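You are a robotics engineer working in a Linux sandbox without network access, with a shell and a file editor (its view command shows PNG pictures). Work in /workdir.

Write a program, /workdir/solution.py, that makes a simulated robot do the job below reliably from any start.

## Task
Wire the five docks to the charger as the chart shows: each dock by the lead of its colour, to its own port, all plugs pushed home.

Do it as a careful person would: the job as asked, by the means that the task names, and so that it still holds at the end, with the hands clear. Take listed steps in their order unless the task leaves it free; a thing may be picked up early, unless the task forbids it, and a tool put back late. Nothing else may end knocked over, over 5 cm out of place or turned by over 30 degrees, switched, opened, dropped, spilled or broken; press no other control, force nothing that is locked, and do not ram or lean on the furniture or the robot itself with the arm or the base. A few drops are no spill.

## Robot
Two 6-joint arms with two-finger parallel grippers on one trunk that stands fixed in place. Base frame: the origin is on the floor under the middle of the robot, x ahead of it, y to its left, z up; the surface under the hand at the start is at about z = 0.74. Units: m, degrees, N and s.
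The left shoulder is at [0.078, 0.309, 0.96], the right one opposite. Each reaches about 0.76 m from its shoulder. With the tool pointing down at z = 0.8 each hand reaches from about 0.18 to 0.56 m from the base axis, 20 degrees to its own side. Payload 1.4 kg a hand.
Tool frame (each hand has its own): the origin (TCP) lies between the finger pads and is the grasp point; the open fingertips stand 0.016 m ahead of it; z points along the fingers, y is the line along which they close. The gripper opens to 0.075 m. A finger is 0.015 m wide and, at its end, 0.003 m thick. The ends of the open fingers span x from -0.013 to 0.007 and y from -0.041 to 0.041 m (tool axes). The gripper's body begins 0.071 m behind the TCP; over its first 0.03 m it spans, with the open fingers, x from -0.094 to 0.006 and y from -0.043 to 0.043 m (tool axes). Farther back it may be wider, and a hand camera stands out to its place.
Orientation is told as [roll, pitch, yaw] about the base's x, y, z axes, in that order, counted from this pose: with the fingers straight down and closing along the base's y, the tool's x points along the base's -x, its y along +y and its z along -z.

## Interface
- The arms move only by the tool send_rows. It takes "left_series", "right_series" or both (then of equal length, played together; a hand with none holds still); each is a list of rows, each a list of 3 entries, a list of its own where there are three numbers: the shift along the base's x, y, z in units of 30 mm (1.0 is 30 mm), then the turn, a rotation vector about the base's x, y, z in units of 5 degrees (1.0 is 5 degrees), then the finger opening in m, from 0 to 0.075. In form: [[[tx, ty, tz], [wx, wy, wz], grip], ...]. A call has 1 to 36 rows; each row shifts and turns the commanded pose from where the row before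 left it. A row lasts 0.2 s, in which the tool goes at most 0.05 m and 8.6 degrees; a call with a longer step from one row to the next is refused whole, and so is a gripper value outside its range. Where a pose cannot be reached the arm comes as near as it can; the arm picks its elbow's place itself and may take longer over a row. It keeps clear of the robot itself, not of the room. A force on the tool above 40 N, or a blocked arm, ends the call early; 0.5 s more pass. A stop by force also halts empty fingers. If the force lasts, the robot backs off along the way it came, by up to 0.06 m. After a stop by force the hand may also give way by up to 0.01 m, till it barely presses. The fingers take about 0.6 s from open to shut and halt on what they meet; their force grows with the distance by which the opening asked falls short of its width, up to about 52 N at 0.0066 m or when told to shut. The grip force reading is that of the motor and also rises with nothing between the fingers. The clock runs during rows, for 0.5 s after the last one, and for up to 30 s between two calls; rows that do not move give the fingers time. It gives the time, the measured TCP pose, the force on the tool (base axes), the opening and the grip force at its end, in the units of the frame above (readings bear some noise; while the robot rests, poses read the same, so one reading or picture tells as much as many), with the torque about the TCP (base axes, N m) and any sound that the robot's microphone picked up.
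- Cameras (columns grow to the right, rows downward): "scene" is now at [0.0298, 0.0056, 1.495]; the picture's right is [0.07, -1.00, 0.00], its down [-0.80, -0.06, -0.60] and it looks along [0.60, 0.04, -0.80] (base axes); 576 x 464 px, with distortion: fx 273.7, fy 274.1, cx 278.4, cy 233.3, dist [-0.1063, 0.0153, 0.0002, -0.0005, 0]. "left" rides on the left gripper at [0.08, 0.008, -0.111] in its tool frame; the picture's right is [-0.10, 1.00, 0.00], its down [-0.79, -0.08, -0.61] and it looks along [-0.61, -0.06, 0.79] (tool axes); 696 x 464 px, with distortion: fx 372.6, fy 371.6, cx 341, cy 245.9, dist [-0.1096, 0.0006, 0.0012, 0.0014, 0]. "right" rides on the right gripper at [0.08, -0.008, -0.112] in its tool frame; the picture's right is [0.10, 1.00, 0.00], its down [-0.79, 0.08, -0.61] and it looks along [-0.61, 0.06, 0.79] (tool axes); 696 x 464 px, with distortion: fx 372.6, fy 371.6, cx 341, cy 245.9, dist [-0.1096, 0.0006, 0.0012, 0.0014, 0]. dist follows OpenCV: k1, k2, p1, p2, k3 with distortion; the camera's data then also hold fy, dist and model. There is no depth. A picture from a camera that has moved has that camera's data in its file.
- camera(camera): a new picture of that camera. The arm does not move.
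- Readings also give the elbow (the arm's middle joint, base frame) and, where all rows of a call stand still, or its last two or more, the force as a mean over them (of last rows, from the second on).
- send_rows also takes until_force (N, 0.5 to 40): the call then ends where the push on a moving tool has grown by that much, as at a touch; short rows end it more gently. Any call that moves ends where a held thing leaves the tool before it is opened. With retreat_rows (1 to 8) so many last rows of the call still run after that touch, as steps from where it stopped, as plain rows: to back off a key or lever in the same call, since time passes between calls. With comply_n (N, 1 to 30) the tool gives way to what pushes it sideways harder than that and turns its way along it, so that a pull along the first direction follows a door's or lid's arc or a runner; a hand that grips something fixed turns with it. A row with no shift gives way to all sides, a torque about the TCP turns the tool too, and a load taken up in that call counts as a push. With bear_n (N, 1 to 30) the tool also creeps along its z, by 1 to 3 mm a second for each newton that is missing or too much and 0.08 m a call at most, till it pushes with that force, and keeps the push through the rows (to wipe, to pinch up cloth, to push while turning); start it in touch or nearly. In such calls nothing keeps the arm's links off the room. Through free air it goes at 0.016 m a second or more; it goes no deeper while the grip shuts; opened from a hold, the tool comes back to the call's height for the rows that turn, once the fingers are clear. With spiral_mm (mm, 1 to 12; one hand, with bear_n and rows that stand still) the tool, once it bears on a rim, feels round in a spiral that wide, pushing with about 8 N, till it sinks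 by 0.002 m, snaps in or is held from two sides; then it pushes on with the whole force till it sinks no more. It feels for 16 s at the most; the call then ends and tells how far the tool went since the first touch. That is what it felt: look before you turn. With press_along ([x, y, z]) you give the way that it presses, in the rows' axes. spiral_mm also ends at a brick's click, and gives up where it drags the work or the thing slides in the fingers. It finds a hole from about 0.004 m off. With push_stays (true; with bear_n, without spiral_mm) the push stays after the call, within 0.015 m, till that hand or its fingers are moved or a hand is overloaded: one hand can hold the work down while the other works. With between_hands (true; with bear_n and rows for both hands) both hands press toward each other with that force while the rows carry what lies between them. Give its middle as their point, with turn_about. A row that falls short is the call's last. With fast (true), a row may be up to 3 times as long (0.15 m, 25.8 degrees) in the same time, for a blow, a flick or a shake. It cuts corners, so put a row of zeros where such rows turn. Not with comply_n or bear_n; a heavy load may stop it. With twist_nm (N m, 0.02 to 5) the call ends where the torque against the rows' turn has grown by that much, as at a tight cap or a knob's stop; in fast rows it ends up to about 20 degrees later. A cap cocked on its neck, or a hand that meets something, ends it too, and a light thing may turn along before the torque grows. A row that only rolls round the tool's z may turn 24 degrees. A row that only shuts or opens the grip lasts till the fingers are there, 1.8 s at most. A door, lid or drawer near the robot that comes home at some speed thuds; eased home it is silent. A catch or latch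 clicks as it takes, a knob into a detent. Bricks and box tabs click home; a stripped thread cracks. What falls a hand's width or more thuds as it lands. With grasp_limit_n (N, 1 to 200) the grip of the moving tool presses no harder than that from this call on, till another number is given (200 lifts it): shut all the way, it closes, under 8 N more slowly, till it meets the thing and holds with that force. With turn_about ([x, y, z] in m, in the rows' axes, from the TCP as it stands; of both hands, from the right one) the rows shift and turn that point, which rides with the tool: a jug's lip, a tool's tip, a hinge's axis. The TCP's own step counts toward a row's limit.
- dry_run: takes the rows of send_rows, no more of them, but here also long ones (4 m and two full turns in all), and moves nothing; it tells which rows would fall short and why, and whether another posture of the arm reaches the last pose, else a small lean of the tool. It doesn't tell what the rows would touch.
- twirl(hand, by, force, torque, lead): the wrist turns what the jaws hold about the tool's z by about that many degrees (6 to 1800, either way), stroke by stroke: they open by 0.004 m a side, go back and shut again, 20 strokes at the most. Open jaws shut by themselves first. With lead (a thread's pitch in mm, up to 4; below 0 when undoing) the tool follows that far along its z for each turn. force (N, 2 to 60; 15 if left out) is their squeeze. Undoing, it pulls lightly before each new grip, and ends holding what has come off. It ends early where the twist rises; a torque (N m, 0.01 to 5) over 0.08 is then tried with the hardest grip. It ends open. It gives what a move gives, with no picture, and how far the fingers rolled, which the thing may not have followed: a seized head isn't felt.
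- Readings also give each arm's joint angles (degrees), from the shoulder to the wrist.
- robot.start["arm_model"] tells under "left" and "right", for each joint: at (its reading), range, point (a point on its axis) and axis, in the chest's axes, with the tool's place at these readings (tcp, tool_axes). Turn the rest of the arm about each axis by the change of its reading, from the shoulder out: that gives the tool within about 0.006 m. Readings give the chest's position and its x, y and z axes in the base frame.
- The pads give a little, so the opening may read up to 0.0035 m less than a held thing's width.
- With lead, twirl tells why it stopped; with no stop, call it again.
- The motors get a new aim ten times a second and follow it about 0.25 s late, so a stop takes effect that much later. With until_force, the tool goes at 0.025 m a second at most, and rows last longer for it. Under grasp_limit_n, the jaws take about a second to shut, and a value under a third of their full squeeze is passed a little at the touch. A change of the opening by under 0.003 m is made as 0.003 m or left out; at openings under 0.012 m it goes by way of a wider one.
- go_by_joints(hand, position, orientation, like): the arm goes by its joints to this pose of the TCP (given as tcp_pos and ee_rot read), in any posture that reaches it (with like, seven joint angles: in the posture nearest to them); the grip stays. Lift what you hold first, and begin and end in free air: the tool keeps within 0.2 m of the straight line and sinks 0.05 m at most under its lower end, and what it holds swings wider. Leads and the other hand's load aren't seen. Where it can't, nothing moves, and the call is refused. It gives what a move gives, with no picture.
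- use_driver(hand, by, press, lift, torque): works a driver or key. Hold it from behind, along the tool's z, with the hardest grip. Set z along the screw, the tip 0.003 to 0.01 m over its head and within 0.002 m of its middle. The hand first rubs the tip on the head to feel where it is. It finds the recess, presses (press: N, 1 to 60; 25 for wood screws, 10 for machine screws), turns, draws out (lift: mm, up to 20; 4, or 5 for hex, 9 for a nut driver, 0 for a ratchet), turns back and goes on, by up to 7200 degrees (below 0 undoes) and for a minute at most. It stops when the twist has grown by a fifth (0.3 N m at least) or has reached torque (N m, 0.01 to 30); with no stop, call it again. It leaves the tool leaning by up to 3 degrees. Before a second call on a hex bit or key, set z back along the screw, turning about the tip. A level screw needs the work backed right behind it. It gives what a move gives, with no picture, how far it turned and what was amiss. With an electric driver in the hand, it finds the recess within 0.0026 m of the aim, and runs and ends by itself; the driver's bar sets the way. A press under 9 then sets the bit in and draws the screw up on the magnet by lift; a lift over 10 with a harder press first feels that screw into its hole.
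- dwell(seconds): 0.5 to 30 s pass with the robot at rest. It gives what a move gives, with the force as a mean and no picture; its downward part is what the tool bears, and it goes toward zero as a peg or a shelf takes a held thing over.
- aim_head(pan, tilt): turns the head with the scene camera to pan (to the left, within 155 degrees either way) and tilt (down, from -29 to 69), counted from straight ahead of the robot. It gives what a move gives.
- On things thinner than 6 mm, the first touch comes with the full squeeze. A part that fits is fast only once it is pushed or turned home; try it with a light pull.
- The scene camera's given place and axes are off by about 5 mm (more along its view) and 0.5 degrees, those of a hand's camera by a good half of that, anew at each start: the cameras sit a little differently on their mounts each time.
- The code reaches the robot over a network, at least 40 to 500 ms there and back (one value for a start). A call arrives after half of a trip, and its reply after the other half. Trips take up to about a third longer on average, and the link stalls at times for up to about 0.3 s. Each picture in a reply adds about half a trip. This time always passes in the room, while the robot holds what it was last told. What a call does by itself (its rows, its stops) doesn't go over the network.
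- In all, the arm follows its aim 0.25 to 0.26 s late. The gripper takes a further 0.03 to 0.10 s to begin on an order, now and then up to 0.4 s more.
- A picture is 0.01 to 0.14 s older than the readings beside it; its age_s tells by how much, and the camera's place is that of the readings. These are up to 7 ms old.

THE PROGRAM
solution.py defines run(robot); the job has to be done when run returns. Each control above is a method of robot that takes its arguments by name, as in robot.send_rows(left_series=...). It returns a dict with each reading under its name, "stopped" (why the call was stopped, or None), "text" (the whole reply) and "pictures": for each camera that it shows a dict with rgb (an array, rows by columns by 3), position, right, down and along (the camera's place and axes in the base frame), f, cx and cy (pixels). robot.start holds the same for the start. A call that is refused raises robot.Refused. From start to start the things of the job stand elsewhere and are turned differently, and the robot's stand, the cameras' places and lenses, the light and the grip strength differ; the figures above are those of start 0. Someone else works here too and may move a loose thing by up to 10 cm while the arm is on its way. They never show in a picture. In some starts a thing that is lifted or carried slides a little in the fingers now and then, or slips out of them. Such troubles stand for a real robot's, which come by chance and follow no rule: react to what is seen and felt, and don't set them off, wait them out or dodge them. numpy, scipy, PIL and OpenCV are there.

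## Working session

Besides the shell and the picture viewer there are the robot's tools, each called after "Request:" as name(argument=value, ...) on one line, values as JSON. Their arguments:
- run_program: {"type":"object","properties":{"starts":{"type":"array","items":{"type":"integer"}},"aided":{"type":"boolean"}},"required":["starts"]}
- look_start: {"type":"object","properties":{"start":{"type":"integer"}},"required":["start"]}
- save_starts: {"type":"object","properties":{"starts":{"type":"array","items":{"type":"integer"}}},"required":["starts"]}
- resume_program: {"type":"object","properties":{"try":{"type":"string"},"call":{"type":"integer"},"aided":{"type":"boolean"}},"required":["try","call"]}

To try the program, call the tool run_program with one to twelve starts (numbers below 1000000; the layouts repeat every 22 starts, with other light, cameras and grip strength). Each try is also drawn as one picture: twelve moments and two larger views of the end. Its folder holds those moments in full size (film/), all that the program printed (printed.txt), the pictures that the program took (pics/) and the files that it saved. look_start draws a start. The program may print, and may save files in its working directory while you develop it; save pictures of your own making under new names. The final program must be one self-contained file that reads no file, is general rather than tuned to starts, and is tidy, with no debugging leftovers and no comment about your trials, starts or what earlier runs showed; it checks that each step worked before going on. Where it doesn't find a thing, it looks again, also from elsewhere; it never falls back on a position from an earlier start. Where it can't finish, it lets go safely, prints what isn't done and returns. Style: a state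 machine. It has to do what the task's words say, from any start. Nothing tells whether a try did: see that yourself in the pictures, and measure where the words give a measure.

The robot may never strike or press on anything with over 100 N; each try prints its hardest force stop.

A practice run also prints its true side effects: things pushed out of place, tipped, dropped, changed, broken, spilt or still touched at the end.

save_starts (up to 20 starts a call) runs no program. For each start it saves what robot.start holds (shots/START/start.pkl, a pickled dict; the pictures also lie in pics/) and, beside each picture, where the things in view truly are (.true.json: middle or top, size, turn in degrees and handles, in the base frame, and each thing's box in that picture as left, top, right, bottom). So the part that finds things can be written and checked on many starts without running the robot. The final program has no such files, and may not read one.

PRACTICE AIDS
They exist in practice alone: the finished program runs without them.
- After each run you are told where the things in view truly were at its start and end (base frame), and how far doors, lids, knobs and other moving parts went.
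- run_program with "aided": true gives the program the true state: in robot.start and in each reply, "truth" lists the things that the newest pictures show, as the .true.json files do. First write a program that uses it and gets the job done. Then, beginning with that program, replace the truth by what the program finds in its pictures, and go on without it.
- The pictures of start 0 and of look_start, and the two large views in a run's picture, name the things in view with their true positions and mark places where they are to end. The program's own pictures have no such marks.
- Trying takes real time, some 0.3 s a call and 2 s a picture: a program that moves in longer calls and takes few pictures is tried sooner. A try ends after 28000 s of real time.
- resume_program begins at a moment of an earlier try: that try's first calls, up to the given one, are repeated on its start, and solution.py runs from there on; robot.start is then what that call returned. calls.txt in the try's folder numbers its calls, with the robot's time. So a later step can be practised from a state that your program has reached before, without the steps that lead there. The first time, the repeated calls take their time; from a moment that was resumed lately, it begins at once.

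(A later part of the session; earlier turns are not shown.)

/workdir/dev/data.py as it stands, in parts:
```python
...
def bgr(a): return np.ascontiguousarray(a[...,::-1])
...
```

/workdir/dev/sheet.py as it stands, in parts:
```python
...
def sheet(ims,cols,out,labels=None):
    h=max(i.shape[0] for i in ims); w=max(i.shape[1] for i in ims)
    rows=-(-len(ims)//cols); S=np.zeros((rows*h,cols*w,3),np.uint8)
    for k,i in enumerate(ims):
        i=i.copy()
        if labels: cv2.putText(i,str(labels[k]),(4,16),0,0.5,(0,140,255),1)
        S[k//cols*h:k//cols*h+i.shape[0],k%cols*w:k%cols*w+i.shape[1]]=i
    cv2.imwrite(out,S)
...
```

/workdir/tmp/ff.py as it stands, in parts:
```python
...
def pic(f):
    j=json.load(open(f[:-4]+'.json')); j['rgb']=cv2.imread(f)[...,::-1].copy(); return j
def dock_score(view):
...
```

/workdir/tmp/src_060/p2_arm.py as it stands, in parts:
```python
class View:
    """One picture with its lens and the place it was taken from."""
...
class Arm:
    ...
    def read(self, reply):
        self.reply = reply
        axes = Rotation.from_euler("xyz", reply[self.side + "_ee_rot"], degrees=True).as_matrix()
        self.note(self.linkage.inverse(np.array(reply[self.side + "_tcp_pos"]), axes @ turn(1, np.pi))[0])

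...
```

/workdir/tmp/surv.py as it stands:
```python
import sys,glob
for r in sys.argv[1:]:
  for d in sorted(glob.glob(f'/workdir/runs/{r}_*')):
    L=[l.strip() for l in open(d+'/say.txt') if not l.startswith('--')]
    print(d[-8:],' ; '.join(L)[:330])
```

```bash
cd /workdir; python3 tmp/surv.py 061
```

```text
start300 socket err 4.7 [6, 7, 7, 7, 6, 6, 7, 8, 8, 6] ; chart True [1.1  0.94 0.32] ; HEAD Bf:7 Bs:1 Gf:5 Gs:6 Pf:6 Ps:7 Rf:6 Rs:7 Yf:5 Ys:6 round [1, 0, 1, 1, 0] tips 2 ; END calls 63 sim 129 real 143 cpu 12 setbacks 0 seated 0
start301 socket err 1.5 [6, 7, 8, 7, 7, 6, 8, 8, 8, 6] ; chart True [1.19 0.87 0.32] ; HEAD Bf:4 Bs:3 Gf:4 Gs:1 Pf:5 Ps:3 Rf:3 Rs:2 Yf:3 Ys:2 round [1, 0, 1, 1, 0] tips 2 ; END calls 63 sim 111 real 141 cpu 12 setbacks 0 seated 0
start302 socket err 1.9 [7, 7, 7, 7, 6, 4, 5, 5, 5, 4] ; chart True [1.13 0.91 0.31] ; HEAD Bf:5 Bs:4 Gf:3 Gs:3 Pf:5 Ps:5 Rf:2 Rs:4 Yf:3 Ys:5 round [1, 0, 1, 1, 0] tips 2 ; END calls 57 sim 104 real 127 cpu 10 setbacks 0 seated 0
start303 socket err 3.3 [7, 7, 8, 7, 6, 6, 7, 8, 8, 7] ; chart True [1.06 0.99 0.28] ; HEAD Bf:4 Bs:7 Gf:3 Gs:6 Pf:4 Ps:7 Rf:3 Rs:6 Yf:3 Ys:6 round [1, 0, 1, 1, 0] tips 2 ; END calls 63 sim 129 real 148 cpu 11 setbacks 0 seated 0
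start304 socket err 2.3 [6, 7, 8, 7, 7, 5, 6, 7, 7, 5] ; chart True [1.16 0.9  0.27] ; HEAD Bf:4 Bs:5 Gf:3 Gs:5 Pf:6 Ps:6 Rf:5 Rs:3 Yf:3 Ys:3 round [1, 0, 1, 1, 0] tips 2 ; END calls 61 sim 126 real 141 cpu 11 setbacks 0 seated 0
start305 socket err 3.0 [7, 6, 7, 7, 6, 6, 7, 8, 8, 6] ; chart True [1.   0.96 0.31] ; HEAD Bf:7 Bs:6 Gf:5 Gs:4 Pf:7 Ps:8 Rf:4 Rs:5 Yf:6 Ys:5 round [1, 0, 1, 1, 0] tips 2 ; END calls 73 sim 152 real 165 cpu 12 setbacks 0 seated 0
start306 socket err 1.3 [5, 7, 7, 7, 5, 5, 7, 7, 7, 6] ; chart True [1.13 0.8  0.26] ; HEAD Bf:4 Bs:3 Gf:4 Gs:2 Pf:4 Ps:2 Rf:4 Rs:2 Yf:4 Ys:2 round [1, 0, 1, 1, 0] tips 2 ; END calls 61 sim 115 real 132 cpu 12 setbacks 0 seated 0
start307 socket err 3.5 [6, 7, 7, 7, 7, 6, 7, 8, 8, 6] ; chart True [1.08 1.   0.29] ; HEAD Bf:2 Bs:4 Gf:2 Gs:3 Pf:2 Ps:4 Rf:3 Rs:2 Yf:1 Ys:3 round [1, 0, 1, 1, 0] tips 2 ; END calls 63 sim 118 real 137 cpu 12 setbacks 0 seated 0
start308 !! SETBACK only 3 docks in view ; !! SETBACK only 3 docks in view ; !! SETBACK only 3 docks in view ; !! SETBACK only 3 docks in view ; !! SETBACK only 3 docks in view ; !! SETBACK only 3 docks in view ; !! SETBACK only 3 docks in view ; !! SETBACK only 3 docks in view ; !! SETBACK only 3 docks in view ; !! SETBACK only 3 docks 
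start309 socket err 2.4 [5, 7, 8, 7, 7, 6, 8, 8, 7, 6] ; chart True [1.1  1.02 0.29] ; HEAD Bf:5 Bs:2 Gf:4 Gs:2 Pf:5 Ps:3 Rf:4 Rs:2 Yf:4 Ys:3 round [1, 0, 1, 1, 0] tips 2 ; END calls 63 sim 118 real 142 cpu 11 setbacks 0 seated 0
start310 socket err 2.1 [7, 7, 7, 7, 6, 4, 5, 5, 5, 3] ; chart True [1.08 0.54 0.31] ; HEAD Bf:5 Bs:3 Gf:4 Gs:2 Pf:5 Ps:3 Rf:4 Rs:2 Yf:4 Ys:2 round [1, 0, 1, 1, 0] tips 2 ; END calls 60 sim 125 real 138 cpu 11 setbacks 0 seated 0
start311 socket err 3.3 [6, 7, 8, 7, 6, 6, 7, 8, 8, 6] ; chart True [1.1  0.93 0.3 ] ; HEAD Bf:5 Bs:5 Gf:5 Gs:5 Pf:6 Ps:4 Rf:6 Rs:4 Yf:4 Ys:4 round [1, 0, 1, 1, 0] tips 2 ; END calls 63 sim 110 real 138 cpu 11 setbacks 0 seated 0
```

```bash
cd /workdir && cat > tmp/ff3.py <<'E'
exec(open('/workdir/tmp/ff.py').read().split("if __name__")[0])
ims=[]
for r in sys.argv[1:]:
    f=sorted(glob.glob(f'runs/{r}/pics/00[4-9]_scene.png'))[0]
    v=View(pic(f)); top,hue,light,plain,white,score=dock_score(v)
    ims+=[bgr(top[::-1,::-1]),np.dstack([((hue[...,1]+.05)/.3).clip(0,1)*255]*3).astype(np.uint8)[::-1,::-1]]
    ims+=[np.dstack([((hue[...,0]+.1)/.3).clip(0,1)*255]*3).astype(np.uint8)[::-1,::-1],np.dstack([white*255,plain*120,white*255]).astype(np.uint8)[::-1,::-1]]
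sheet([i[...,::-1] for i in ims],2,'tmp/a.png')
E
cat dev/sheet.py; python3 tmp/ff3.py 061_start308
```

```text
import sys,cv2,numpy as np
def sheet(ims,cols,out,labels=None):
    h=max(i.shape[0] for i in ims); w=max(i.shape[1] for i in ims)
    rows=-(-len(ims)//cols); S=np.zeros((rows*h,cols*w,3),np.uint8)
    for k,i in enumerate(ims):
        i=i.copy()
        if labels: cv2.putText(i,str(labels[k]),(4,16),0,0.5,(0,140,255),1)
        S[k//cols*h:k//cols*h+i.shape[0],k%cols*w:k%cols*w+i.shape[1]]=i
    cv2.imwrite(out,S)
if __name__=='__main__':
    fs=sys.argv[2:]
    ims=[cv2.imread(f) for f in fs]
    ims=[i[::-1,::-1] if 'scene' not in f and 'film' not in f else i for i,f in zip(ims,fs)]
    sheet(ims,int(sys.argv[1]),'/workdir/tmp/a.png',[f.split('/')[-1] for f in fs])
```

View /workdir/tmp/a.png

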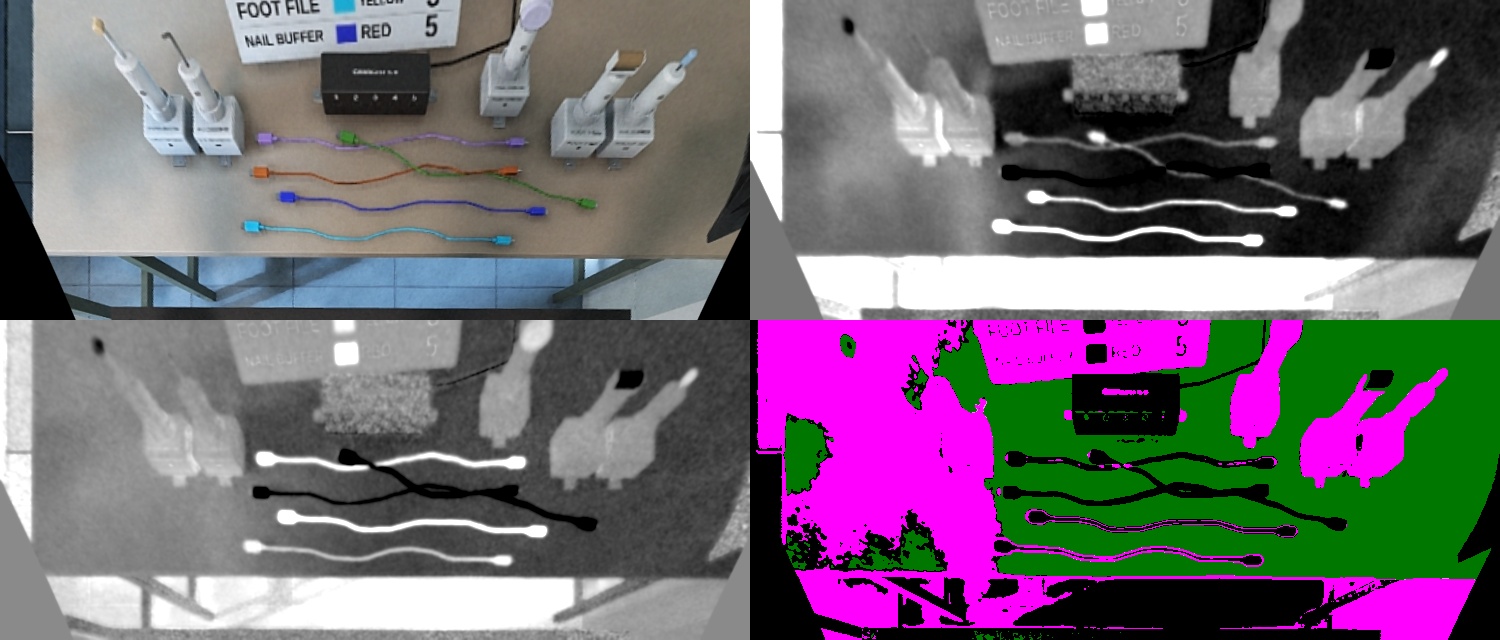

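```bash
cd /workdir && wc -l src/*.py && cat src/p3_head.py
```

```text
   156 src/p1_core.py
   251 src/p2_arm.py
   192 src/p3_head.py
   201 src/p4_hand.py
   342 src/p5_plug.py
   207 src/p6_plan.py
   786 src/p7_job.py
  2135 total


# ----------------------------------------------------------------------------
# The things of the job, and what the head camera tells about them.
# ----------------------------------------------------------------------------

COUNT = 5
SOCKET_HEIGHT = TABLE + 0.034
DOCK = np.array([0.09, 0.074, 0.056])           # depth, width, height
CHARGER = np.array([0.09, 0.195, 0.06])
PORT_PITCH = 0.036
CHART_LEAN, HEADER_HEIGHT = 28 * DEG, TABLE + 0.25
FIRST_SWATCH, ROW_PITCH = (216, 76), 41         # pixels in a head-on picture of the chart
TINT_AXES = np.array([[0.707, -0.707, 0], [0.408, 0.408, -0.816]], np.float32)
HEADER_TINT = np.array([-0.35, -0.17])
PALETTE = {"blue": (58, 102, 190), "green": (70, 160, 88), "pink": (230, 146, 183),
           "red": (200, 72, 63), "yellow": (230, 199, 74)}

CELL = 0.002
MAP = np.stack(np.meshgrid(np.arange(0.16, 0.8, CELL), np.arange(-0.75, 0.75, CELL), [0.0],
                           indexing="ij"), -1)[:, :, 0]


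def blur(image, sigma):
    return cv2.GaussianBlur(image.astype(np.float32), (0, 0), sigma)


def disc(radius):
    return cv2.getStructuringElement(cv2.MORPH_ELLIPSE, (2 * radius + 1,) * 2)


def tint(rgb):
    """Colour without its brightness, as a point in the plane; grey is at the origin."""
    return np.log(np.asarray(rgb, np.float32) + 6) @ TINT_AXES.T


def along(hue, colour, spread):
    """How much of a colour each tint holds; zero where its hue is another."""
    share = hue @ colour / (colour @ colour)
    return share * (share * length(colour) > length(hue) * np.cos(spread))


def peaks(score, floor, spacing, most):
    """Indices of the highest local maxima, each at least a spacing from the others."""
    score, found = score.copy(), []
    while len(found) < most and score.max() > floor:
        at = np.array(np.unravel_index(score.argmax(), score.shape))
        found.append(at)
        low, high = np.maximum(at - spacing, 0), at + spacing + 1
        score[low[0]:high[0], low[1]:high[1]] = -np.inf
    return found


def table_tint(*views):
    """The tint and the brightness of the table's top."""
    middle = MAP[60:180:4, 200:550:4] + EZ * TABLE
    colours = np.vstack([view.sample(view.rgb, middle)[view.sees(middle)] for view in views])
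    return np.median(tint(colours), 0), np.median(colours.sum(1))


def window_mean(image, xs, ys):
    """Mean of a table map over a window given in metres from each cell."""
    (x0, x1), (y0, y1) = np.round(np.array([xs, ys]) / CELL).astype(int)
    mean = cv2.blur(image.astype(np.float32), (y1 - y0 + 1, x1 - x0 + 1), anchor=(0, 0))
    return ndimage.shift(mean, (-x0, -y0), order=0)


def find_fixtures(view):
    """Middles of the front foot edges of the charger and the docks, and the docks' white."""
    ground, bright = table_tint(view)
    top = view.sample(view.rgb, MAP + EZ * TABLE)
    hue, light = tint(blur(top, 1)) - ground, top.sum(-1) / bright
    plain = (length(hue) < 0.09) & (light > 0.4)
    dark = (light < 0.45) & (length(hue) < 0.45) & (light > 0)
    pale = (length(hue - [0.08, 0.2]) < 0.2) & (light > 0.45)

    half = CHARGER[1] / 2
    score = (window_mean(dark, (0.002, 0.03), (-half, half))
             + window_mean(dark, (0.05, 0.08), (-half, half))
             - window_mean(dark, (-0.03, -0.002), (-half, half))
             - window_mean(dark, (0.002, 0.03), (half, half + 0.02)) / 2
             - window_mean(dark, (0.002, 0.03), (-half - 0.02, -half)) / 2)
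    score[window_mean(plain, (-0.1, -0.02), (-half, half)) < 0.4] = 0
    found = peaks(score, 1.0, 1, 1)
    if not found:
        raise Setback("no charger in view")
    charger = MAP[tuple(found[0])] + EZ * TABLE

    half = DOCK[1] / 2
    score = np.max([window_mean(white, (0.002, 0.02), (-half, half))
                    + window_mean(white, (-0.018, -0.004), (-0.008, 0.008)) / 2
                    - window_mean(white, (-0.02, -0.002), (0.016, half)) / 2
                    - window_mean(white, (-0.02, -0.002), (-half, -0.016)) / 2
                    - window_mean(white, (-0.06, -0.03), (-half, half))
                    for white in (pale & (hue[..., 1] > warmth) for warmth in (0.08, 0.105, 0.13))], 0)
    score[window_mean(plain, (-0.1, -0.03), (-half, half)) < 0.4] = 0
    score[MAP[..., 0] > charger[0] + CHARGER[0] / 2] = 0
    found = peaks(score, 1.05, np.array([40, 35]), COUNT)
    if len(found) < COUNT:
        raise Setback(f"only {len(found)} docks in view")
    docks = np.array(sorted((MAP[tuple(at)] + EZ * TABLE for at in found), key=lambda p: -p[1]))
    return charger, docks, np.median([tint(top[i + 3:i + 25, j - 12:j + 13]) for i, j in found], (0, 1, 2))


def blobs(mask, least):
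    """Pixel lists (column, row) of the mask's parts, the largest first."""
    count, labels, stats, _ = cv2.connectedComponentsWithStats(mask.astype(np.uint8))
    order = sorted(range(1, count), key=lambda k: -stats[k, cv2.CC_STAT_AREA])
    return [np.argwhere(labels == k)[:, ::-1] for k in order if stats[k, cv2.CC_STAT_AREA] >= least]


def find_chart(view, white):
    """A grid of points on the chart: the board under a bar of the header's colour, with a column of swatches."""
    header = along(tint(blur(view.rgb, 1.0)) - white, HEADER_TINT, 17 * DEG) > 0.3
    for radius in (5, 9, 3):
        bars = cv2.morphologyEx(header.astype(np.uint8), cv2.MORPH_CLOSE, disc(radius))
        for bar in blobs(cv2.morphologyEx(bars, cv2.MORPH_OPEN, disc(2)), 400):
            corners = cv2.boxPoints(cv2.minAreaRect(bar))
            corners = corners[np.argsort(corners[:, 0])]
            left, right = view.on_plane(corners.reshape(2, 2, 2).mean(1), 2, HEADER_HEIGHT)
            across = right - left
            down = np.cross(across, EZ) * np.sin(CHART_LEAN) - EZ * length(across) * np.cos(CHART_LEAN)
            s, t = np.meshgrid(np.linspace(-0.05, 1.05, 440), np.linspace(0, 0.75, 300))
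            board = left + s[..., None] * across + t[..., None] * down
            if chart_rows(view, board):
                return board
    raise Setback("no chart in view")


def dark_strokes(grey, radius):
    paper = cv2.morphologyEx(grey, cv2.MORPH_CLOSE, disc(radius))
    return (paper - grey) / (paper + 20)


def light_strokes(grey, radius):
    return cv2.morphologyEx(np.log(grey + 25), cv2.MORPH_TOPHAT, disc(radius))


def chart_rows(view, board):
    """For each row of the chart its swatch's tint and the ink of its name and its number."""
    rgb = view.sample(view.rgb, board, cv2.INTER_CUBIC)
    hue = tint(blur(rgb, 1.5))
    hue -= np.median(hue[50:260, 40:400], (0, 1))
    patches = blobs(cv2.morphologyEx((length(hue) > 0.13).astype(np.uint8), cv2.MORPH_OPEN, disc(6)), 350)
    spots = np.array([patch.mean(0) for patch in patches if len(patch) < 1600]).reshape(-1, 2)
    steps = (spots[:, 1] - FIRST_SWATCH[1]) / ROW_PITCH
    index = steps.round()
    fits = (abs(spots[:, 0] - FIRST_SWATCH[0]) < 16) & (abs(steps - index) < 0.4) & (0 <= index) & (index < COUNT)
    if len(set(index[fits])) < COUNT - 1:
        return None
    slope, first = np.polyfit(index[fits], spots[fits], 1)
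    ink = dark_strokes(rgb.mean(-1).astype(np.float32), 6)
    return [(np.median(hue[y - 6:y + 7, x - 10:x + 11], (0, 1)),
             ink[y - 13:y + 14, x - 190:x - 26], ink[y - 17:y + 18, x + 129:x + 184])
            for x, y in (first + np.outer(range(COUNT), slope)).round().astype(int)]


def glyph(ink, size, trim=(0, 0)):
    """Writing cut to its outline and brought to one size, with unit contrast."""
    spans = []
    for profile in (np.sort(ink, 0)[-4:].mean(0), ink.mean(1) if size[0] > size[1] else ink.max(1)):
        inked = np.nonzero(profile >= 0.6 * profile.min() + 0.4 * profile.max())[0]
        spans.append(np.array([inked[0] - 0.5, inked[-1] + 0.5]))
    xs, ys = spans[0] + np.array(trim) * np.ptp(spans[0]), spans[1]
    grid = np.meshgrid(*(np.linspace(*(s + np.ptp(s) * np.array([-2, 2]) / n), n, dtype=np.float32)
                         for s, n in zip((xs, ys), size)))
    image = blur(cv2.remap(ink, *grid, cv2.INTER_LINEAR), 1.2)
    image -= image.mean(1, keepdims=True) if size[0] > size[1] else image.mean()
    return image.ravel() / (length(image.ravel()) + 1e-9)


def likeness(written, labels, size):
    """How well each piece of writing matches each label, allowing for a loose cut."""
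    cuts = list(itertools.product(np.linspace(-2, 2, 5) / size[0], repeat=2))
    ours = np.array([[glyph(ink, size, cut) for cut in cuts] for ink in written])
    return (ours @ np.array([glyph(ink, size) for ink in labels]).T).max(1)


def chart_scores(rows, docks, ports):
    """How well each row of the chart matches each lead's colour, each dock's name and each port's number."""
    swatches, names, numbers = zip(*rows)
    return [-length(np.array(swatches)[:, None] - tint(list(PALETTE.values()))),
            likeness(names, [dock.label for dock in docks], (110, 16)),
            likeness(numbers, [port.label for port in ports], (16, 22))]


def best_match(scores):
    """The one-to-one match with the highest score, and its lead over the next best."""
    orders = np.array(list(itertools.permutations(range(len(scores)))))
    totals = scores[np.arange(len(scores)), orders].sum(1)
    second, first = np.argsort(totals)[-2:]
    return orders[first], totals[first] - totals[second]
```

```bash
cd /workdir && cat tmp/ff.py tmp/ff2.py tmp/ff3.py; cat build.sh; cat dev/x11.py; ls runs | tail -30
```

```text
exec(open('/workdir/dev/data.py').read())
import json
def pic(f):
    j=json.load(open(f[:-4]+'.json')); j['rgb']=cv2.imread(f)[...,::-1].copy(); return j
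def dock_score(view):
    ground, bright = table_tint(view)
    top = view.sample(view.rgb, MAP + EZ * TABLE)
    hue, light = tint(blur(top, 1)) - ground, top.sum(-1) / bright
    plain = (length(hue) < 0.09) & (light > 0.4)
    white = (hue[..., 1] > 0.08) & (length(hue - [0.08, 0.2]) < 0.2) & (light > 0.45)
    half = DOCK[1] / 2
    score = (window_mean(white, (0.002, 0.02), (-half, half))
             + window_mean(white, (-0.018, -0.004), (-0.008, 0.008)) / 2
             - window_mean(white, (-0.02, -0.002), (0.016, half)) / 2
             - window_mean(white, (-0.02, -0.002), (-half, -0.016)) / 2
             - window_mean(white, (-0.06, -0.03), (-half, half)))
    return top,hue,light,plain,white,score
if __name__=='__main__':
  ims=[]
  for f in sorted(glob.glob('runs/060_start247/pics/0[01]*_scene.png'))[1:4]:
    v=View(pic(f)); top,hue,light,plain,white,score=dock_score(v)
    pm=window_mean(plain, (-0.1, -0.03), (-.037, .037))
    print(f,[(MAP[tuple(a)][:2].round(2).tolist(),round(float(score[tuple(a)]),2),round(float(pm[tuple(a)]),2)) for a in peaks(score,0.6,np.array([40,35]),8)])
    ims+= [top[::-1,::-1],np.dstack([white*255,plain*120,white*255]).astype(np.uint8)[::-1,::-1]]
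  sheet(ims,2,'tmp/a.png')
exec(open('/workdir/tmp/ff.py').read().split("if __name__")[0])
files=[]
for d in sorted(glob.glob('runs/0[2-9]*_start*')):
    fs=sorted(glob.glob(d+'/pics/00[4-9]_scene.png'))
    if fs and os.path.exists(d+'/pics/000_scene.png') and len(open(d+'/calls.txt').readlines())>20 and open(d+'/calls.txt').readline().startswith('1 '): files.append(fs[0])
seen={}
for f in files: seen[f.split('/')[1].split('_')[1]]=f
print(len(seen))
def sc(view,th):
    ground, bright = table_tint(view)
    top = view.sample(view.rgb, MAP + EZ * TABLE)
    hue, light = tint(blur(top, 1)) - ground, top.sum(-1) / bright
    plain = (length(hue) < 0.09) & (light > 0.4)
    white = (hue[..., 1] > th) & (length(hue - [0.08, 0.2]) < 0.2) & (light > 0.45)
    half = DOCK[1] / 2
    score = (window_mean(white, (0.002, 0.02), (-half, half))
             + window_mean(white, (-0.018, -0.004), (-0.008, 0.008)) / 2
             - window_mean(white, (-0.02, -0.002), (0.016, half)) / 2
             - window_mean(white, (-0.02, -0.002), (-half, -0.016)) / 2
             - window_mean(white, (-0.06, -0.03), (-half, half)))
    score[window_mean(plain, (-0.1, -0.03), (-half, half)) < 0.4] = 0
    score[MAP[...,0]>0.62]=0
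    return score
R=[]
for k,f in seen.items():
    v=View(pic(f)); row=[]
    S=[sc(v,th) for th in (0.08,0.105,0.13,0.06)]
    for s in S+[np.max(S,0),np.max(S[:3],0)]:
        p=[float(s[tuple(a)]) for a in peaks(s,0.0,np.array([40,35]),6)]; row+=[p[4],p[5]]
    R.append(row)
    if row[8]<1.35 or row[9]>1.0: print(k,np.round(row,2))
R=np.array(R); print('min5',R[:,::2].min(0).round(2),'max6',R[:,1::2].max(0).round(2))
exec(open('/workdir/tmp/ff.py').read().split("if __name__")[0])
ims=[]
for r in sys.argv[1:]:
    f=sorted(glob.glob(f'runs/{r}/pics/00[4-9]_scene.png'))[0]
    v=View(pic(f)); top,hue,light,plain,white,score=dock_score(v)
    ims+=[bgr(top[::-1,::-1]),np.dstack([((hue[...,1]+.05)/.3).clip(0,1)*255]*3).astype(np.uint8)[::-1,::-1]]
    ims+=[np.dstack([((hue[...,0]+.1)/.3).clip(0,1)*255]*3).astype(np.uint8)[::-1,::-1],np.dstack([white*255,plain*120,white*255]).astype(np.uint8)[::-1,::-1]]
sheet([i[...,::-1] for i in ims],2,'tmp/a.png')
#!/bin/bash
cd /workdir
if [ "$1" = final ]; then cat src/p*.py > solution.py; else cat src/p*.py dev/dbg.py dev/hooks.py $1 > solution.py; fi
python3 -m py_compile solution.py

class Only(Dev):
    def take_next(self):
        o=[]
        for e in self.ends:
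            t=TR(self,e)
            o.append(nm(e)+(':none' if e.plug is None else ':%.0f'%(length((e.plug.centre-np.array(t['centre']))[:2])*1e3) if t else ':?'))
        say('HEAD',*o,'round',[int(d.round) for d in self.survey.docks],'tips',len(self.survey.tips))
        return None
def run(robot):
    Only(Rec(robot)).run()
054_start227
055_start227
056_start227
057_start227
058_start237
059_start227
060_start242
060_start243
060_start244
060_start247
060_start249
060_start252
060_start253
060_start254
060_start255
060_start260
060_start262
060_start263
061_start300
061_start301
061_start302
061_start303
061_start304
061_start305
061_start306
061_start307
061_start308
061_start309
061_start310
061_start311
```

```bash
cd /workdir && cat src/p1_core.py src/p4_hand.py
```

```text
import itertools

import cv2
import numpy as np
from scipy import ndimage
from scipy.optimize import least_squares, lsq_linear
from scipy.spatial.transform import Rotation

# ----------------------------------------------------------------------------
# Geometry. Lengths in metres, angles in radians, z up, x into the sockets.
# ----------------------------------------------------------------------------

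DEG = np.pi / 180
EX, EY, EZ = np.eye(3)
TABLE = 0.74
SIDES = ("left", "right")


class Setback(Exception):
    """A step did not work; the state machine decides what to try next."""


def turn(axis, angle):
    """Rotation matrices about the x, y or z axis (0, 1, 2)."""
    angle = np.asarray(angle, float)
    i, j = (axis + 1) % 3, (axis + 2) % 3
    m = np.zeros(angle.shape + (3, 3))
    m[..., axis, axis] = 1
    m[..., i, i] = m[..., j, j] = np.cos(angle)
    m[..., j, i] = np.sin(angle)
    m[..., i, j] = -m[..., j, i]
    return m


def tool_axes(yaw, pitch, roll=0.0):
    """Tool axes with the fingers pitched forward from straight down."""
    return turn(2, yaw) @ turn(0, roll) @ turn(1, np.pi - np.asarray(pitch))


def spin(vector):
    return Rotation.from_rotvec(vector).as_matrix()


def spin_between(new, old):
    return Rotation.from_matrix(new @ np.swapaxes(old, -1, -2)).as_rotvec()


def apply(axes, vector):
    return (axes @ np.asarray(vector, float)[..., None])[..., 0]


def wrap(angle):
    return (angle + np.pi) % (2 * np.pi) - np.pi


def length(vector):
    return np.linalg.norm(vector, axis=-1)


def bearing(vector):
    return np.arctan2(vector[..., 1], vector[..., 0])


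class Linkage:
    """Kinematics of one arm: a base turn, three parallel joints and a wrist."""

    def __init__(self, model, chest):
        used = [0, 1, 3, 4, 5, 6]
        points = np.array(model["point"])[used] + chest
        tcp = np.array(model["tcp"]) + chest
        self.start = tcp, Rotation.from_matrix(np.transpose(model["tool_axes"])).as_matrix()
        fingers = self.start[1][:, 2]
        wrist = points[5] + fingers * ((points[4] - points[5]) @ fingers)
        self.base = np.r_[points[0, :2], points[1, 2]]
        chain = np.vstack([points[1:4], wrist]) - self.base
        self.shoulder = length(chain[0])
        self.links = length(np.diff(chain, axis=0))
        self.tool = (tcp - wrist) @ self.start[1]
        self.limits = np.tile([-np.pi, np.pi], (6, 1))
        q = self.inverse(*self.start)[0]
        sense = np.sign((self.forward(q)[3] * np.array(model["axis"])[used]).sum(1))
        room = (np.array(model["range"]) - np.array(model["at"])[:, None])[used] * DEG
        self.limits = np.sort(q[:, None] + sense[:, None] * room, 1)

    def forward(self, q):
        """TCP, tool axes, and the joints' points and axes."""
        slopes = np.cumsum(q[..., 1:4], -1)
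        yaw = turn(2, q[..., 0])
        out, across = yaw[..., 0], yaw[..., 1]
        points = [self.base + 0 * out, self.base + self.shoulder * out]
        for k, link in enumerate(self.links):
            slope = slopes[..., k, None]
            points.append(points[-1] + link * (np.sin(slope) * out + np.cos(slope) * EZ))
        wrist = yaw @ turn(1, slopes[..., 2])
        axes = wrist @ turn(0, q[..., 4] - np.pi / 2) @ turn(2, q[..., 5])
        hinges = [EZ + 0 * out, across, across, across, wrist[..., 0], axes[..., 2]]
        return (points[-1] + axes @ self.tool, axes,
                np.stack(points + points[-1:], -2), np.stack(hinges, -2))

    def inverse(self, tcp, axes):
        """Joint angles and their margin to the limits (below zero: out of reach)."""
        wrist = tcp - axes @ self.tool - self.base
        q1 = bearing(wrist)
        m = turn(2, -q1) @ axes
        slope = np.arctan2(m[..., 0, 2], m[..., 2, 2]) % (2 * np.pi)
        upper, fore, hand = self.links
        r = length(wrist[..., :2]) - self.shoulder - hand * np.sin(slope)
        z = wrist[..., 2] - hand * np.cos(slope)
        cosine = (r * r + z * z - upper ** 2 - fore ** 2) / (2 * upper * fore)
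        q3 = np.arccos(np.clip(cosine, -1, 1))
        q2 = np.arctan2(r, z) - np.arctan2(fore * np.sin(q3), upper + fore * np.cos(q3))
        q5 = np.pi / 2 - np.arcsin(np.clip(m[..., 1, 2], -1, 1))
        q6 = np.arctan2(m[..., 1, 0], m[..., 1, 1])
        q = np.stack(np.broadcast_arrays(q1, q2, q3, slope - q2 - q3, q5, q6), -1)
        margin = np.minimum(q - self.limits[:, 0], self.limits[:, 1] - q).min(-1)
        return q, np.minimum(margin, q3 - 15 * DEG)

    def weight_torque(self, q):
        """Rough torque of the arm's own weight at each joint."""
        _, axes, points, hinges = self.forward(q)
        centres = np.concatenate([(points[..., 1:4, :] + points[..., 2:5, :]) / 2,
                                  points[..., 5:, :] + axes[..., None, :, 2] * 0.035,
                                  points[..., 5:, :] + axes[..., None, :, 2] * 0.095], -2)
        weights = -9.81 * np.array([1.5, 1.0, 0.45, 0.4, 0.7]) * np.triu(np.ones((6, 5)), -1)
        levers = weights @ centres - weights.sum(1)[:, None] * points
        return (np.cross(levers, EZ) * hinges).sum(-1)


class Friction:
    """Learns how far each soft joint trails its command, by direction and load."""

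    PRIOR = DEG * np.array([[0, 0, .35, 0], [.3, -.05, .3, .105], [-.1, 0, .25, .11],
                            [.3, -.5, .45, .35], [0, -.7, .6, .35], [0, 0, .55, 0]])
    DOUBT = DEG * np.array([[.08, 0, .08, 0], [.3, .04, .15, .02], [.3, .05, .15, .02],
                            [.5, .5, .15, .15], [.15, .5, .12, .15], [.1, 0, .12, 0]])

    def __init__(self):
        self.terms = self.PRIOR.copy()
        self.doubt = np.array([np.diag(d ** 2) for d in self.DOUBT])

    @staticmethod
    def features(load, way):
        return np.stack(np.broadcast_arrays(1.0, load, way, way * abs(load)), -1)

    def lag(self, load, way):
        return (self.features(load, way) * self.terms).sum(-1)

    def learn(self, load, way, lag, travel):
        drift = (0.03 * DEG) ** 2 * (1 + min(travel / (3 * DEG), 12))
        for j in np.nonzero(way)[0]:
            f = self.features(load[j], way[j])
            self.doubt[j] += np.diag([drift, 0, drift / 3, 0])
            spread = self.doubt[j] @ f
            gain = spread / (f @ spread + (0.1 * DEG) ** 2)
            self.terms[j] += gain * np.clip(lag[j] - f @ self.terms[j], -0.8 * DEG, 0.8 * DEG)
            self.doubt[j] -= np.outer(gain, spread)


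# ----------------------------------------------------------------------------
# What the hand cameras tell: sockets, the arms' true geometry, and plugs.
# ----------------------------------------------------------------------------

FINE = 0.0004
FINGERTIP = np.array([0.0052, 0, 0.0156])
OPEN_TIPS = FINGERTIP + np.outer([-1, 1], EY) * (OPEN / 2 + 0.0019)


def face_grid(centre, half_width, below, above):
    """Points on an upright face around a centre, in the order of a head-on picture."""
    ys = np.arange(round(half_width / FINE), -round(half_width / FINE) - 1, -1) * FINE
    zs = np.arange(round(above / FINE), -round(below / FINE) - 1, -1) * FINE
    return centre + ys[None, :, None] * EY + zs[:, None, None] * EZ


def top_of(score, grid):
    """The point of a grid where a score peaks, between its cells, and that score."""
    i, j = np.array(np.unravel_index(score[1:-1, 1:-1].argmax(), np.array(score.shape) - 2)) + 1
    point = grid[i, j].copy()
    for low, high, step in ((score[i - 1, j], score[i + 1, j], grid[i + 1, j] - point),
                            (score[i, j - 1], score[i, j + 1], grid[i, j + 1] - point)):
        point += step * np.clip((high - low) / max(4 * score[i, j] - 2 * (low + high), 1e-9), -1, 1)
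    return point, score[i, j]


class Socket:
    """A dock's socket or one of the charger's ports, with the writing above it."""

    def __init__(self, point, in_dock):
        self.point, self.in_dock = point.copy(), in_dock
        self.sightings = []

    def ink(self, view, grid):
        grey = view.sample(view.rgb.mean(-1).astype(np.float32), grid, cv2.INTER_CUBIC).clip(0)
        return (dark_strokes if self.in_dock else light_strokes)(blur(grey, 0.7), 7)

    def find(self, view, reach):
        """The socket's pixel in a view, sought within a reach of where it should be."""
        grid = face_grid(self.point, reach + 0.012, reach + 0.012, reach + 0.012)
        grid, rim = (grid[::2, ::2], 15) if self.in_dock else (grid, 30)
        if self.in_dock:
            grey = blur(view.sample(view.rgb.max(-1).astype(np.float32), grid), 0.7)
            y, z = np.meshgrid(*[np.arange(-12, 13) * 2 * FINE] * 2)
            ring = (abs(np.hypot(y / 0.0085, z / 0.0062) - 1) < 0.1).astype(np.uint8)
            score = 1 - blur(grey, 2.2) / (cv2.erode(grey, ring) + 1e-3) - 40 / (cv2.erode(grey, ring) + 40) / 2
        else:
            y, z = np.meshgrid(np.arange(-24, 25) * FINE, np.arange(-15, 16) * FINE)
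            outline = np.exp(-(np.maximum(abs(y) - 0.0068, abs(z) - 0.0032) / 0.0008) ** 2)
            ink = np.pad(self.ink(view, grid), ((15, 15), (24, 24)))
            score = cv2.matchTemplate(ink, outline.astype(np.float32), cv2.TM_CCOEFF_NORMED)
        inner = np.s_[rim:-rim, rim:-rim]
        point, best = top_of(score[inner], grid[inner])
        if best < (0.25 if self.in_dock else 0.75) or not view.sees(point, 12):
            return None
        if self.in_dock:
            grid = face_grid(point, 0.008, 0.006, 0.006)
            grey = view.sample(view.rgb.max(-1).astype(np.float32), grid)
            weight = (grey.min() * 0.35 + np.median(grey) * 0.65 - grey).clip(0)
            point = np.average(grid.reshape(-1, 3), 0, weight.ravel() + 1e-9)
        return view.project(point)

    def face_points(self, centre, rim=0.0):
        half = DOCK[1] / 2 - 0.003 if self.in_dock else PORT_PITCH / 2
        return face_grid(centre, half + rim, 0.008 + rim, 0.024 + rim)

    def learn_face(self):
        """Averages the sightings from nearest ahead into a head-on picture of the face."""
        def slant(sighting):
            ray = self.point - sighting[1].origin
            return length(ray) ** 2 / ray[0]
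        inks = [self.ink(view, self.face_points(view.on_plane(uv, 0, self.point[0])))
                for _, view, uv in sorted(self.sightings, key=slant)[:3]]
        self.face = np.median(inks, 0)
        self.label = self.face[12:42] if self.in_dock else self.face[2:42, 25:-25]
        mouth = self.face[58:63, self.face.shape[1] // 2:].mean(0)
        self.round = self.in_dock and mouth[9:12].mean() < mouth[:3].mean() / 2


class Survey:
    """Fits the arms' models, the head's mount and the sockets' places to all sightings."""

    def __init__(self, arms, head, charger, docks):
        self.arms, self.head = arms, head
        self.feet_seen = head.project(np.vstack([docks, charger]))
        lift = EZ * (SOCKET_HEIGHT - TABLE)
        self.docks = [Socket(foot + lift, True) for foot in docks]
        self.ports = [Socket(charger + lift + EY * PORT_PITCH * (COUNT // 2 - k), False) for k in range(COUNT)]
        self.sockets = self.docks + self.ports
        self.mount, self.tips = np.zeros(6), {}

    def place_head(self, view, mount=None):
        mount = self.mount if mount is None else mount
        view.origin, view.axes = view.told[0] + view.told[1] @ mount[3:], view.told[1] @ spin(mount[:3])
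        return view

    @property
    def feet(self):
        """Where the docks and the charger stand."""
        return np.array([s.point for s in self.docks + [self.ports[COUNT // 2]]]) - EZ * (SOCKET_HEIGHT - TABLE)

    def fit(self):
        groups = []
        for arm in self.arms:
            seen = [(k, view, uv) for k, socket in enumerate(self.sockets)
                    for owner, view, uv in socket.sightings if owner is arm]
            if seen:
                index, views, uv = zip(*seen)
                q = np.array([view.q for view in views])
                same = np.array([[a is b for a in views] for b in views], float)
                count = same.sum(1, keepdims=True)
                shared = np.eye(len(q)) - same / count * (1 - 1 / np.sqrt(1 + count * 9))
                groups.append((arm, views[0], list(index), np.array(uv), q, np.array([v.slack for v in views]),
                               arm.linkage.weight_torque(q), arm.linkage.forward(q)[0].mean(0), shared / 0.4))

        def unpack(x):
            return x[:6] * np.repeat([0.8 * DEG, 0.006], 3), x[6:36].reshape(-1, 3) / 1000, \
                MODEL_PRIOR + x[36:].reshape(len(groups), -1) * MODEL_DOUBT

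        def misfit(x):
            mount, points, models = unpack(x)
            feet = points[[*range(COUNT), COUNT + COUNT // 2]] - EZ * (SOCKET_HEIGHT - TABLE)
            errors = [x[:6], x[36:], (points[:, 2] - SOCKET_HEIGHT) / 0.0003,
                      (np.diff(points[COUNT:], axis=0) + EY * PORT_PITCH) / 0.0001,
                      (self.place_head(self.head, mount).project(feet) - self.feet_seen) / 0.8]
            for (arm, lens, index, uv, q, slack, load, told, weight), model in zip(groups, models):
                tcp, axes = arm.true_pose(q, slack, model, load)
                errors.append((tcp.mean(0) - told) / 0.005)
                origin, axes = arm.camera_pose(tcp, axes, model)
                off = weight @ (lens.pixels(apply(np.swapaxes(axes, 1, 2), points[index] - origin)) - uv)
                if arm in self.tips:
                    origin, axes = arm.camera_in_tool(model)
                    off = np.vstack([off, lens.pixels((OPEN_TIPS - origin) @ axes) - self.tips[arm]])
                errors.append(off / (1 + (off / 4) ** 2) ** 0.25)
            return np.concatenate([e.ravel() for e in errors])

        start = np.r_[np.zeros(6), np.ravel([s.point for s in self.sockets]) * 1000,
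                      np.ravel([(group[0].model - MODEL_PRIOR) / MODEL_DOUBT for group in groups])]
        result = least_squares(misfit, start, method="lm", ftol=1e-4, max_nfev=1500)
        self.mount, points, models = unpack(result.x)
        self.place_head(self.head)
        for group, model in zip(groups, models):
            group[0].model = model
        for socket, point in zip(self.sockets, points):
            socket.point = point
            for arm, view, _ in socket.sightings:
                arm.place(view)
        return result.cost

    def find_fingertips(self, arm, views):
        """Notes where the open fingers end: they alone are dark in all the views."""
        grey = np.percentile([view.rgb.mean(-1) for view in views], 85, axis=0)
        tips = []
        for corner in views[0].project(views[0].tool[0] + OPEN_TIPS @ views[0].tool[1].T).astype(int) - 22:
            patch = grey[corner[1]:corner[1] + 45, corner[0]:corner[0] + 45]
            for finger in blobs(patch < np.percentile(patch, [5, 80]).mean(), 100)[:1]:
                end = finger[:, 1].min()
                if end > 0 and finger[:, 1].max() == 44:
                    tips.append(corner + [finger[finger[:, 1] <= end + 2, 0].mean(), end])
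        if len(tips) == 2:
            self.tips[arm] = np.array(tips)

    def sight(self, arm, view, sockets, reach):
        """Notes those of the sockets that the view shows clear of the fingers."""
        found = 0
        for socket in sockets:
            ray = socket.point - view.origin
            face = socket.face_points(socket.point)[::10, ::10]
            if (view.sees(face, 5).all() and length(ray) < min(0.36, 1.7 * ray[0])
                    and not behind_fingers(view, face).any()):
                uv = socket.find(view, reach)
                if uv is not None:
                    socket.sightings.append((arm, view, uv))
                    found += 1
        return found


def face_shift(view, sockets, hidden):
    """How far the faces round some sockets show from where the arm's model has them."""
    rim, total, strength = 0.008, 0, 0
    n = round(rim / FINE)
    for socket in sockets:
        grid = socket.face_points(socket.point, rim)
        clear = (view.sample(hidden, grid) < 0.1) & view.sees(grid, 2) & ~behind_fingers(view, grid, 0.002)
        clear = cv2.erode(clear.astype(np.uint8), disc(3)).astype(np.float32)
        ink, face = socket.ink(view, grid) * clear, socket.face.astype(np.float32)
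        face = face - blur(face, 8)
        total = total + cv2.matchTemplate(ink, face, cv2.TM_CCORR)
        strength = strength + np.array([(ink[n:-n, n:-n] ** 2).sum(), ((face * clear[n:-n, n:-n]) ** 2).sum()])
    return top_of(total / (np.sqrt(strength.prod()) + 1e-6), face_grid(np.zeros(3), rim, rim, rim))


def behind_fingers(view, points, margin=0.004):
    """Whether the hand may hide these points from its own camera."""
    tcp, axes = view.tool
    eye, rays = (view.origin - tcp) @ axes, (points - view.origin) @ axes
    x, y, z = np.moveaxis(eye + rays * (eye[0] / np.maximum(-rays[..., :1], 1e-6)), -1, 0)
    side = abs(y) - view.width / 2
    return (z < -0.06) | ((z < 0.016 + margin) & (side > -margin) & (side < margin + 0.004 + 0.4 * (0.016 - z)))
```

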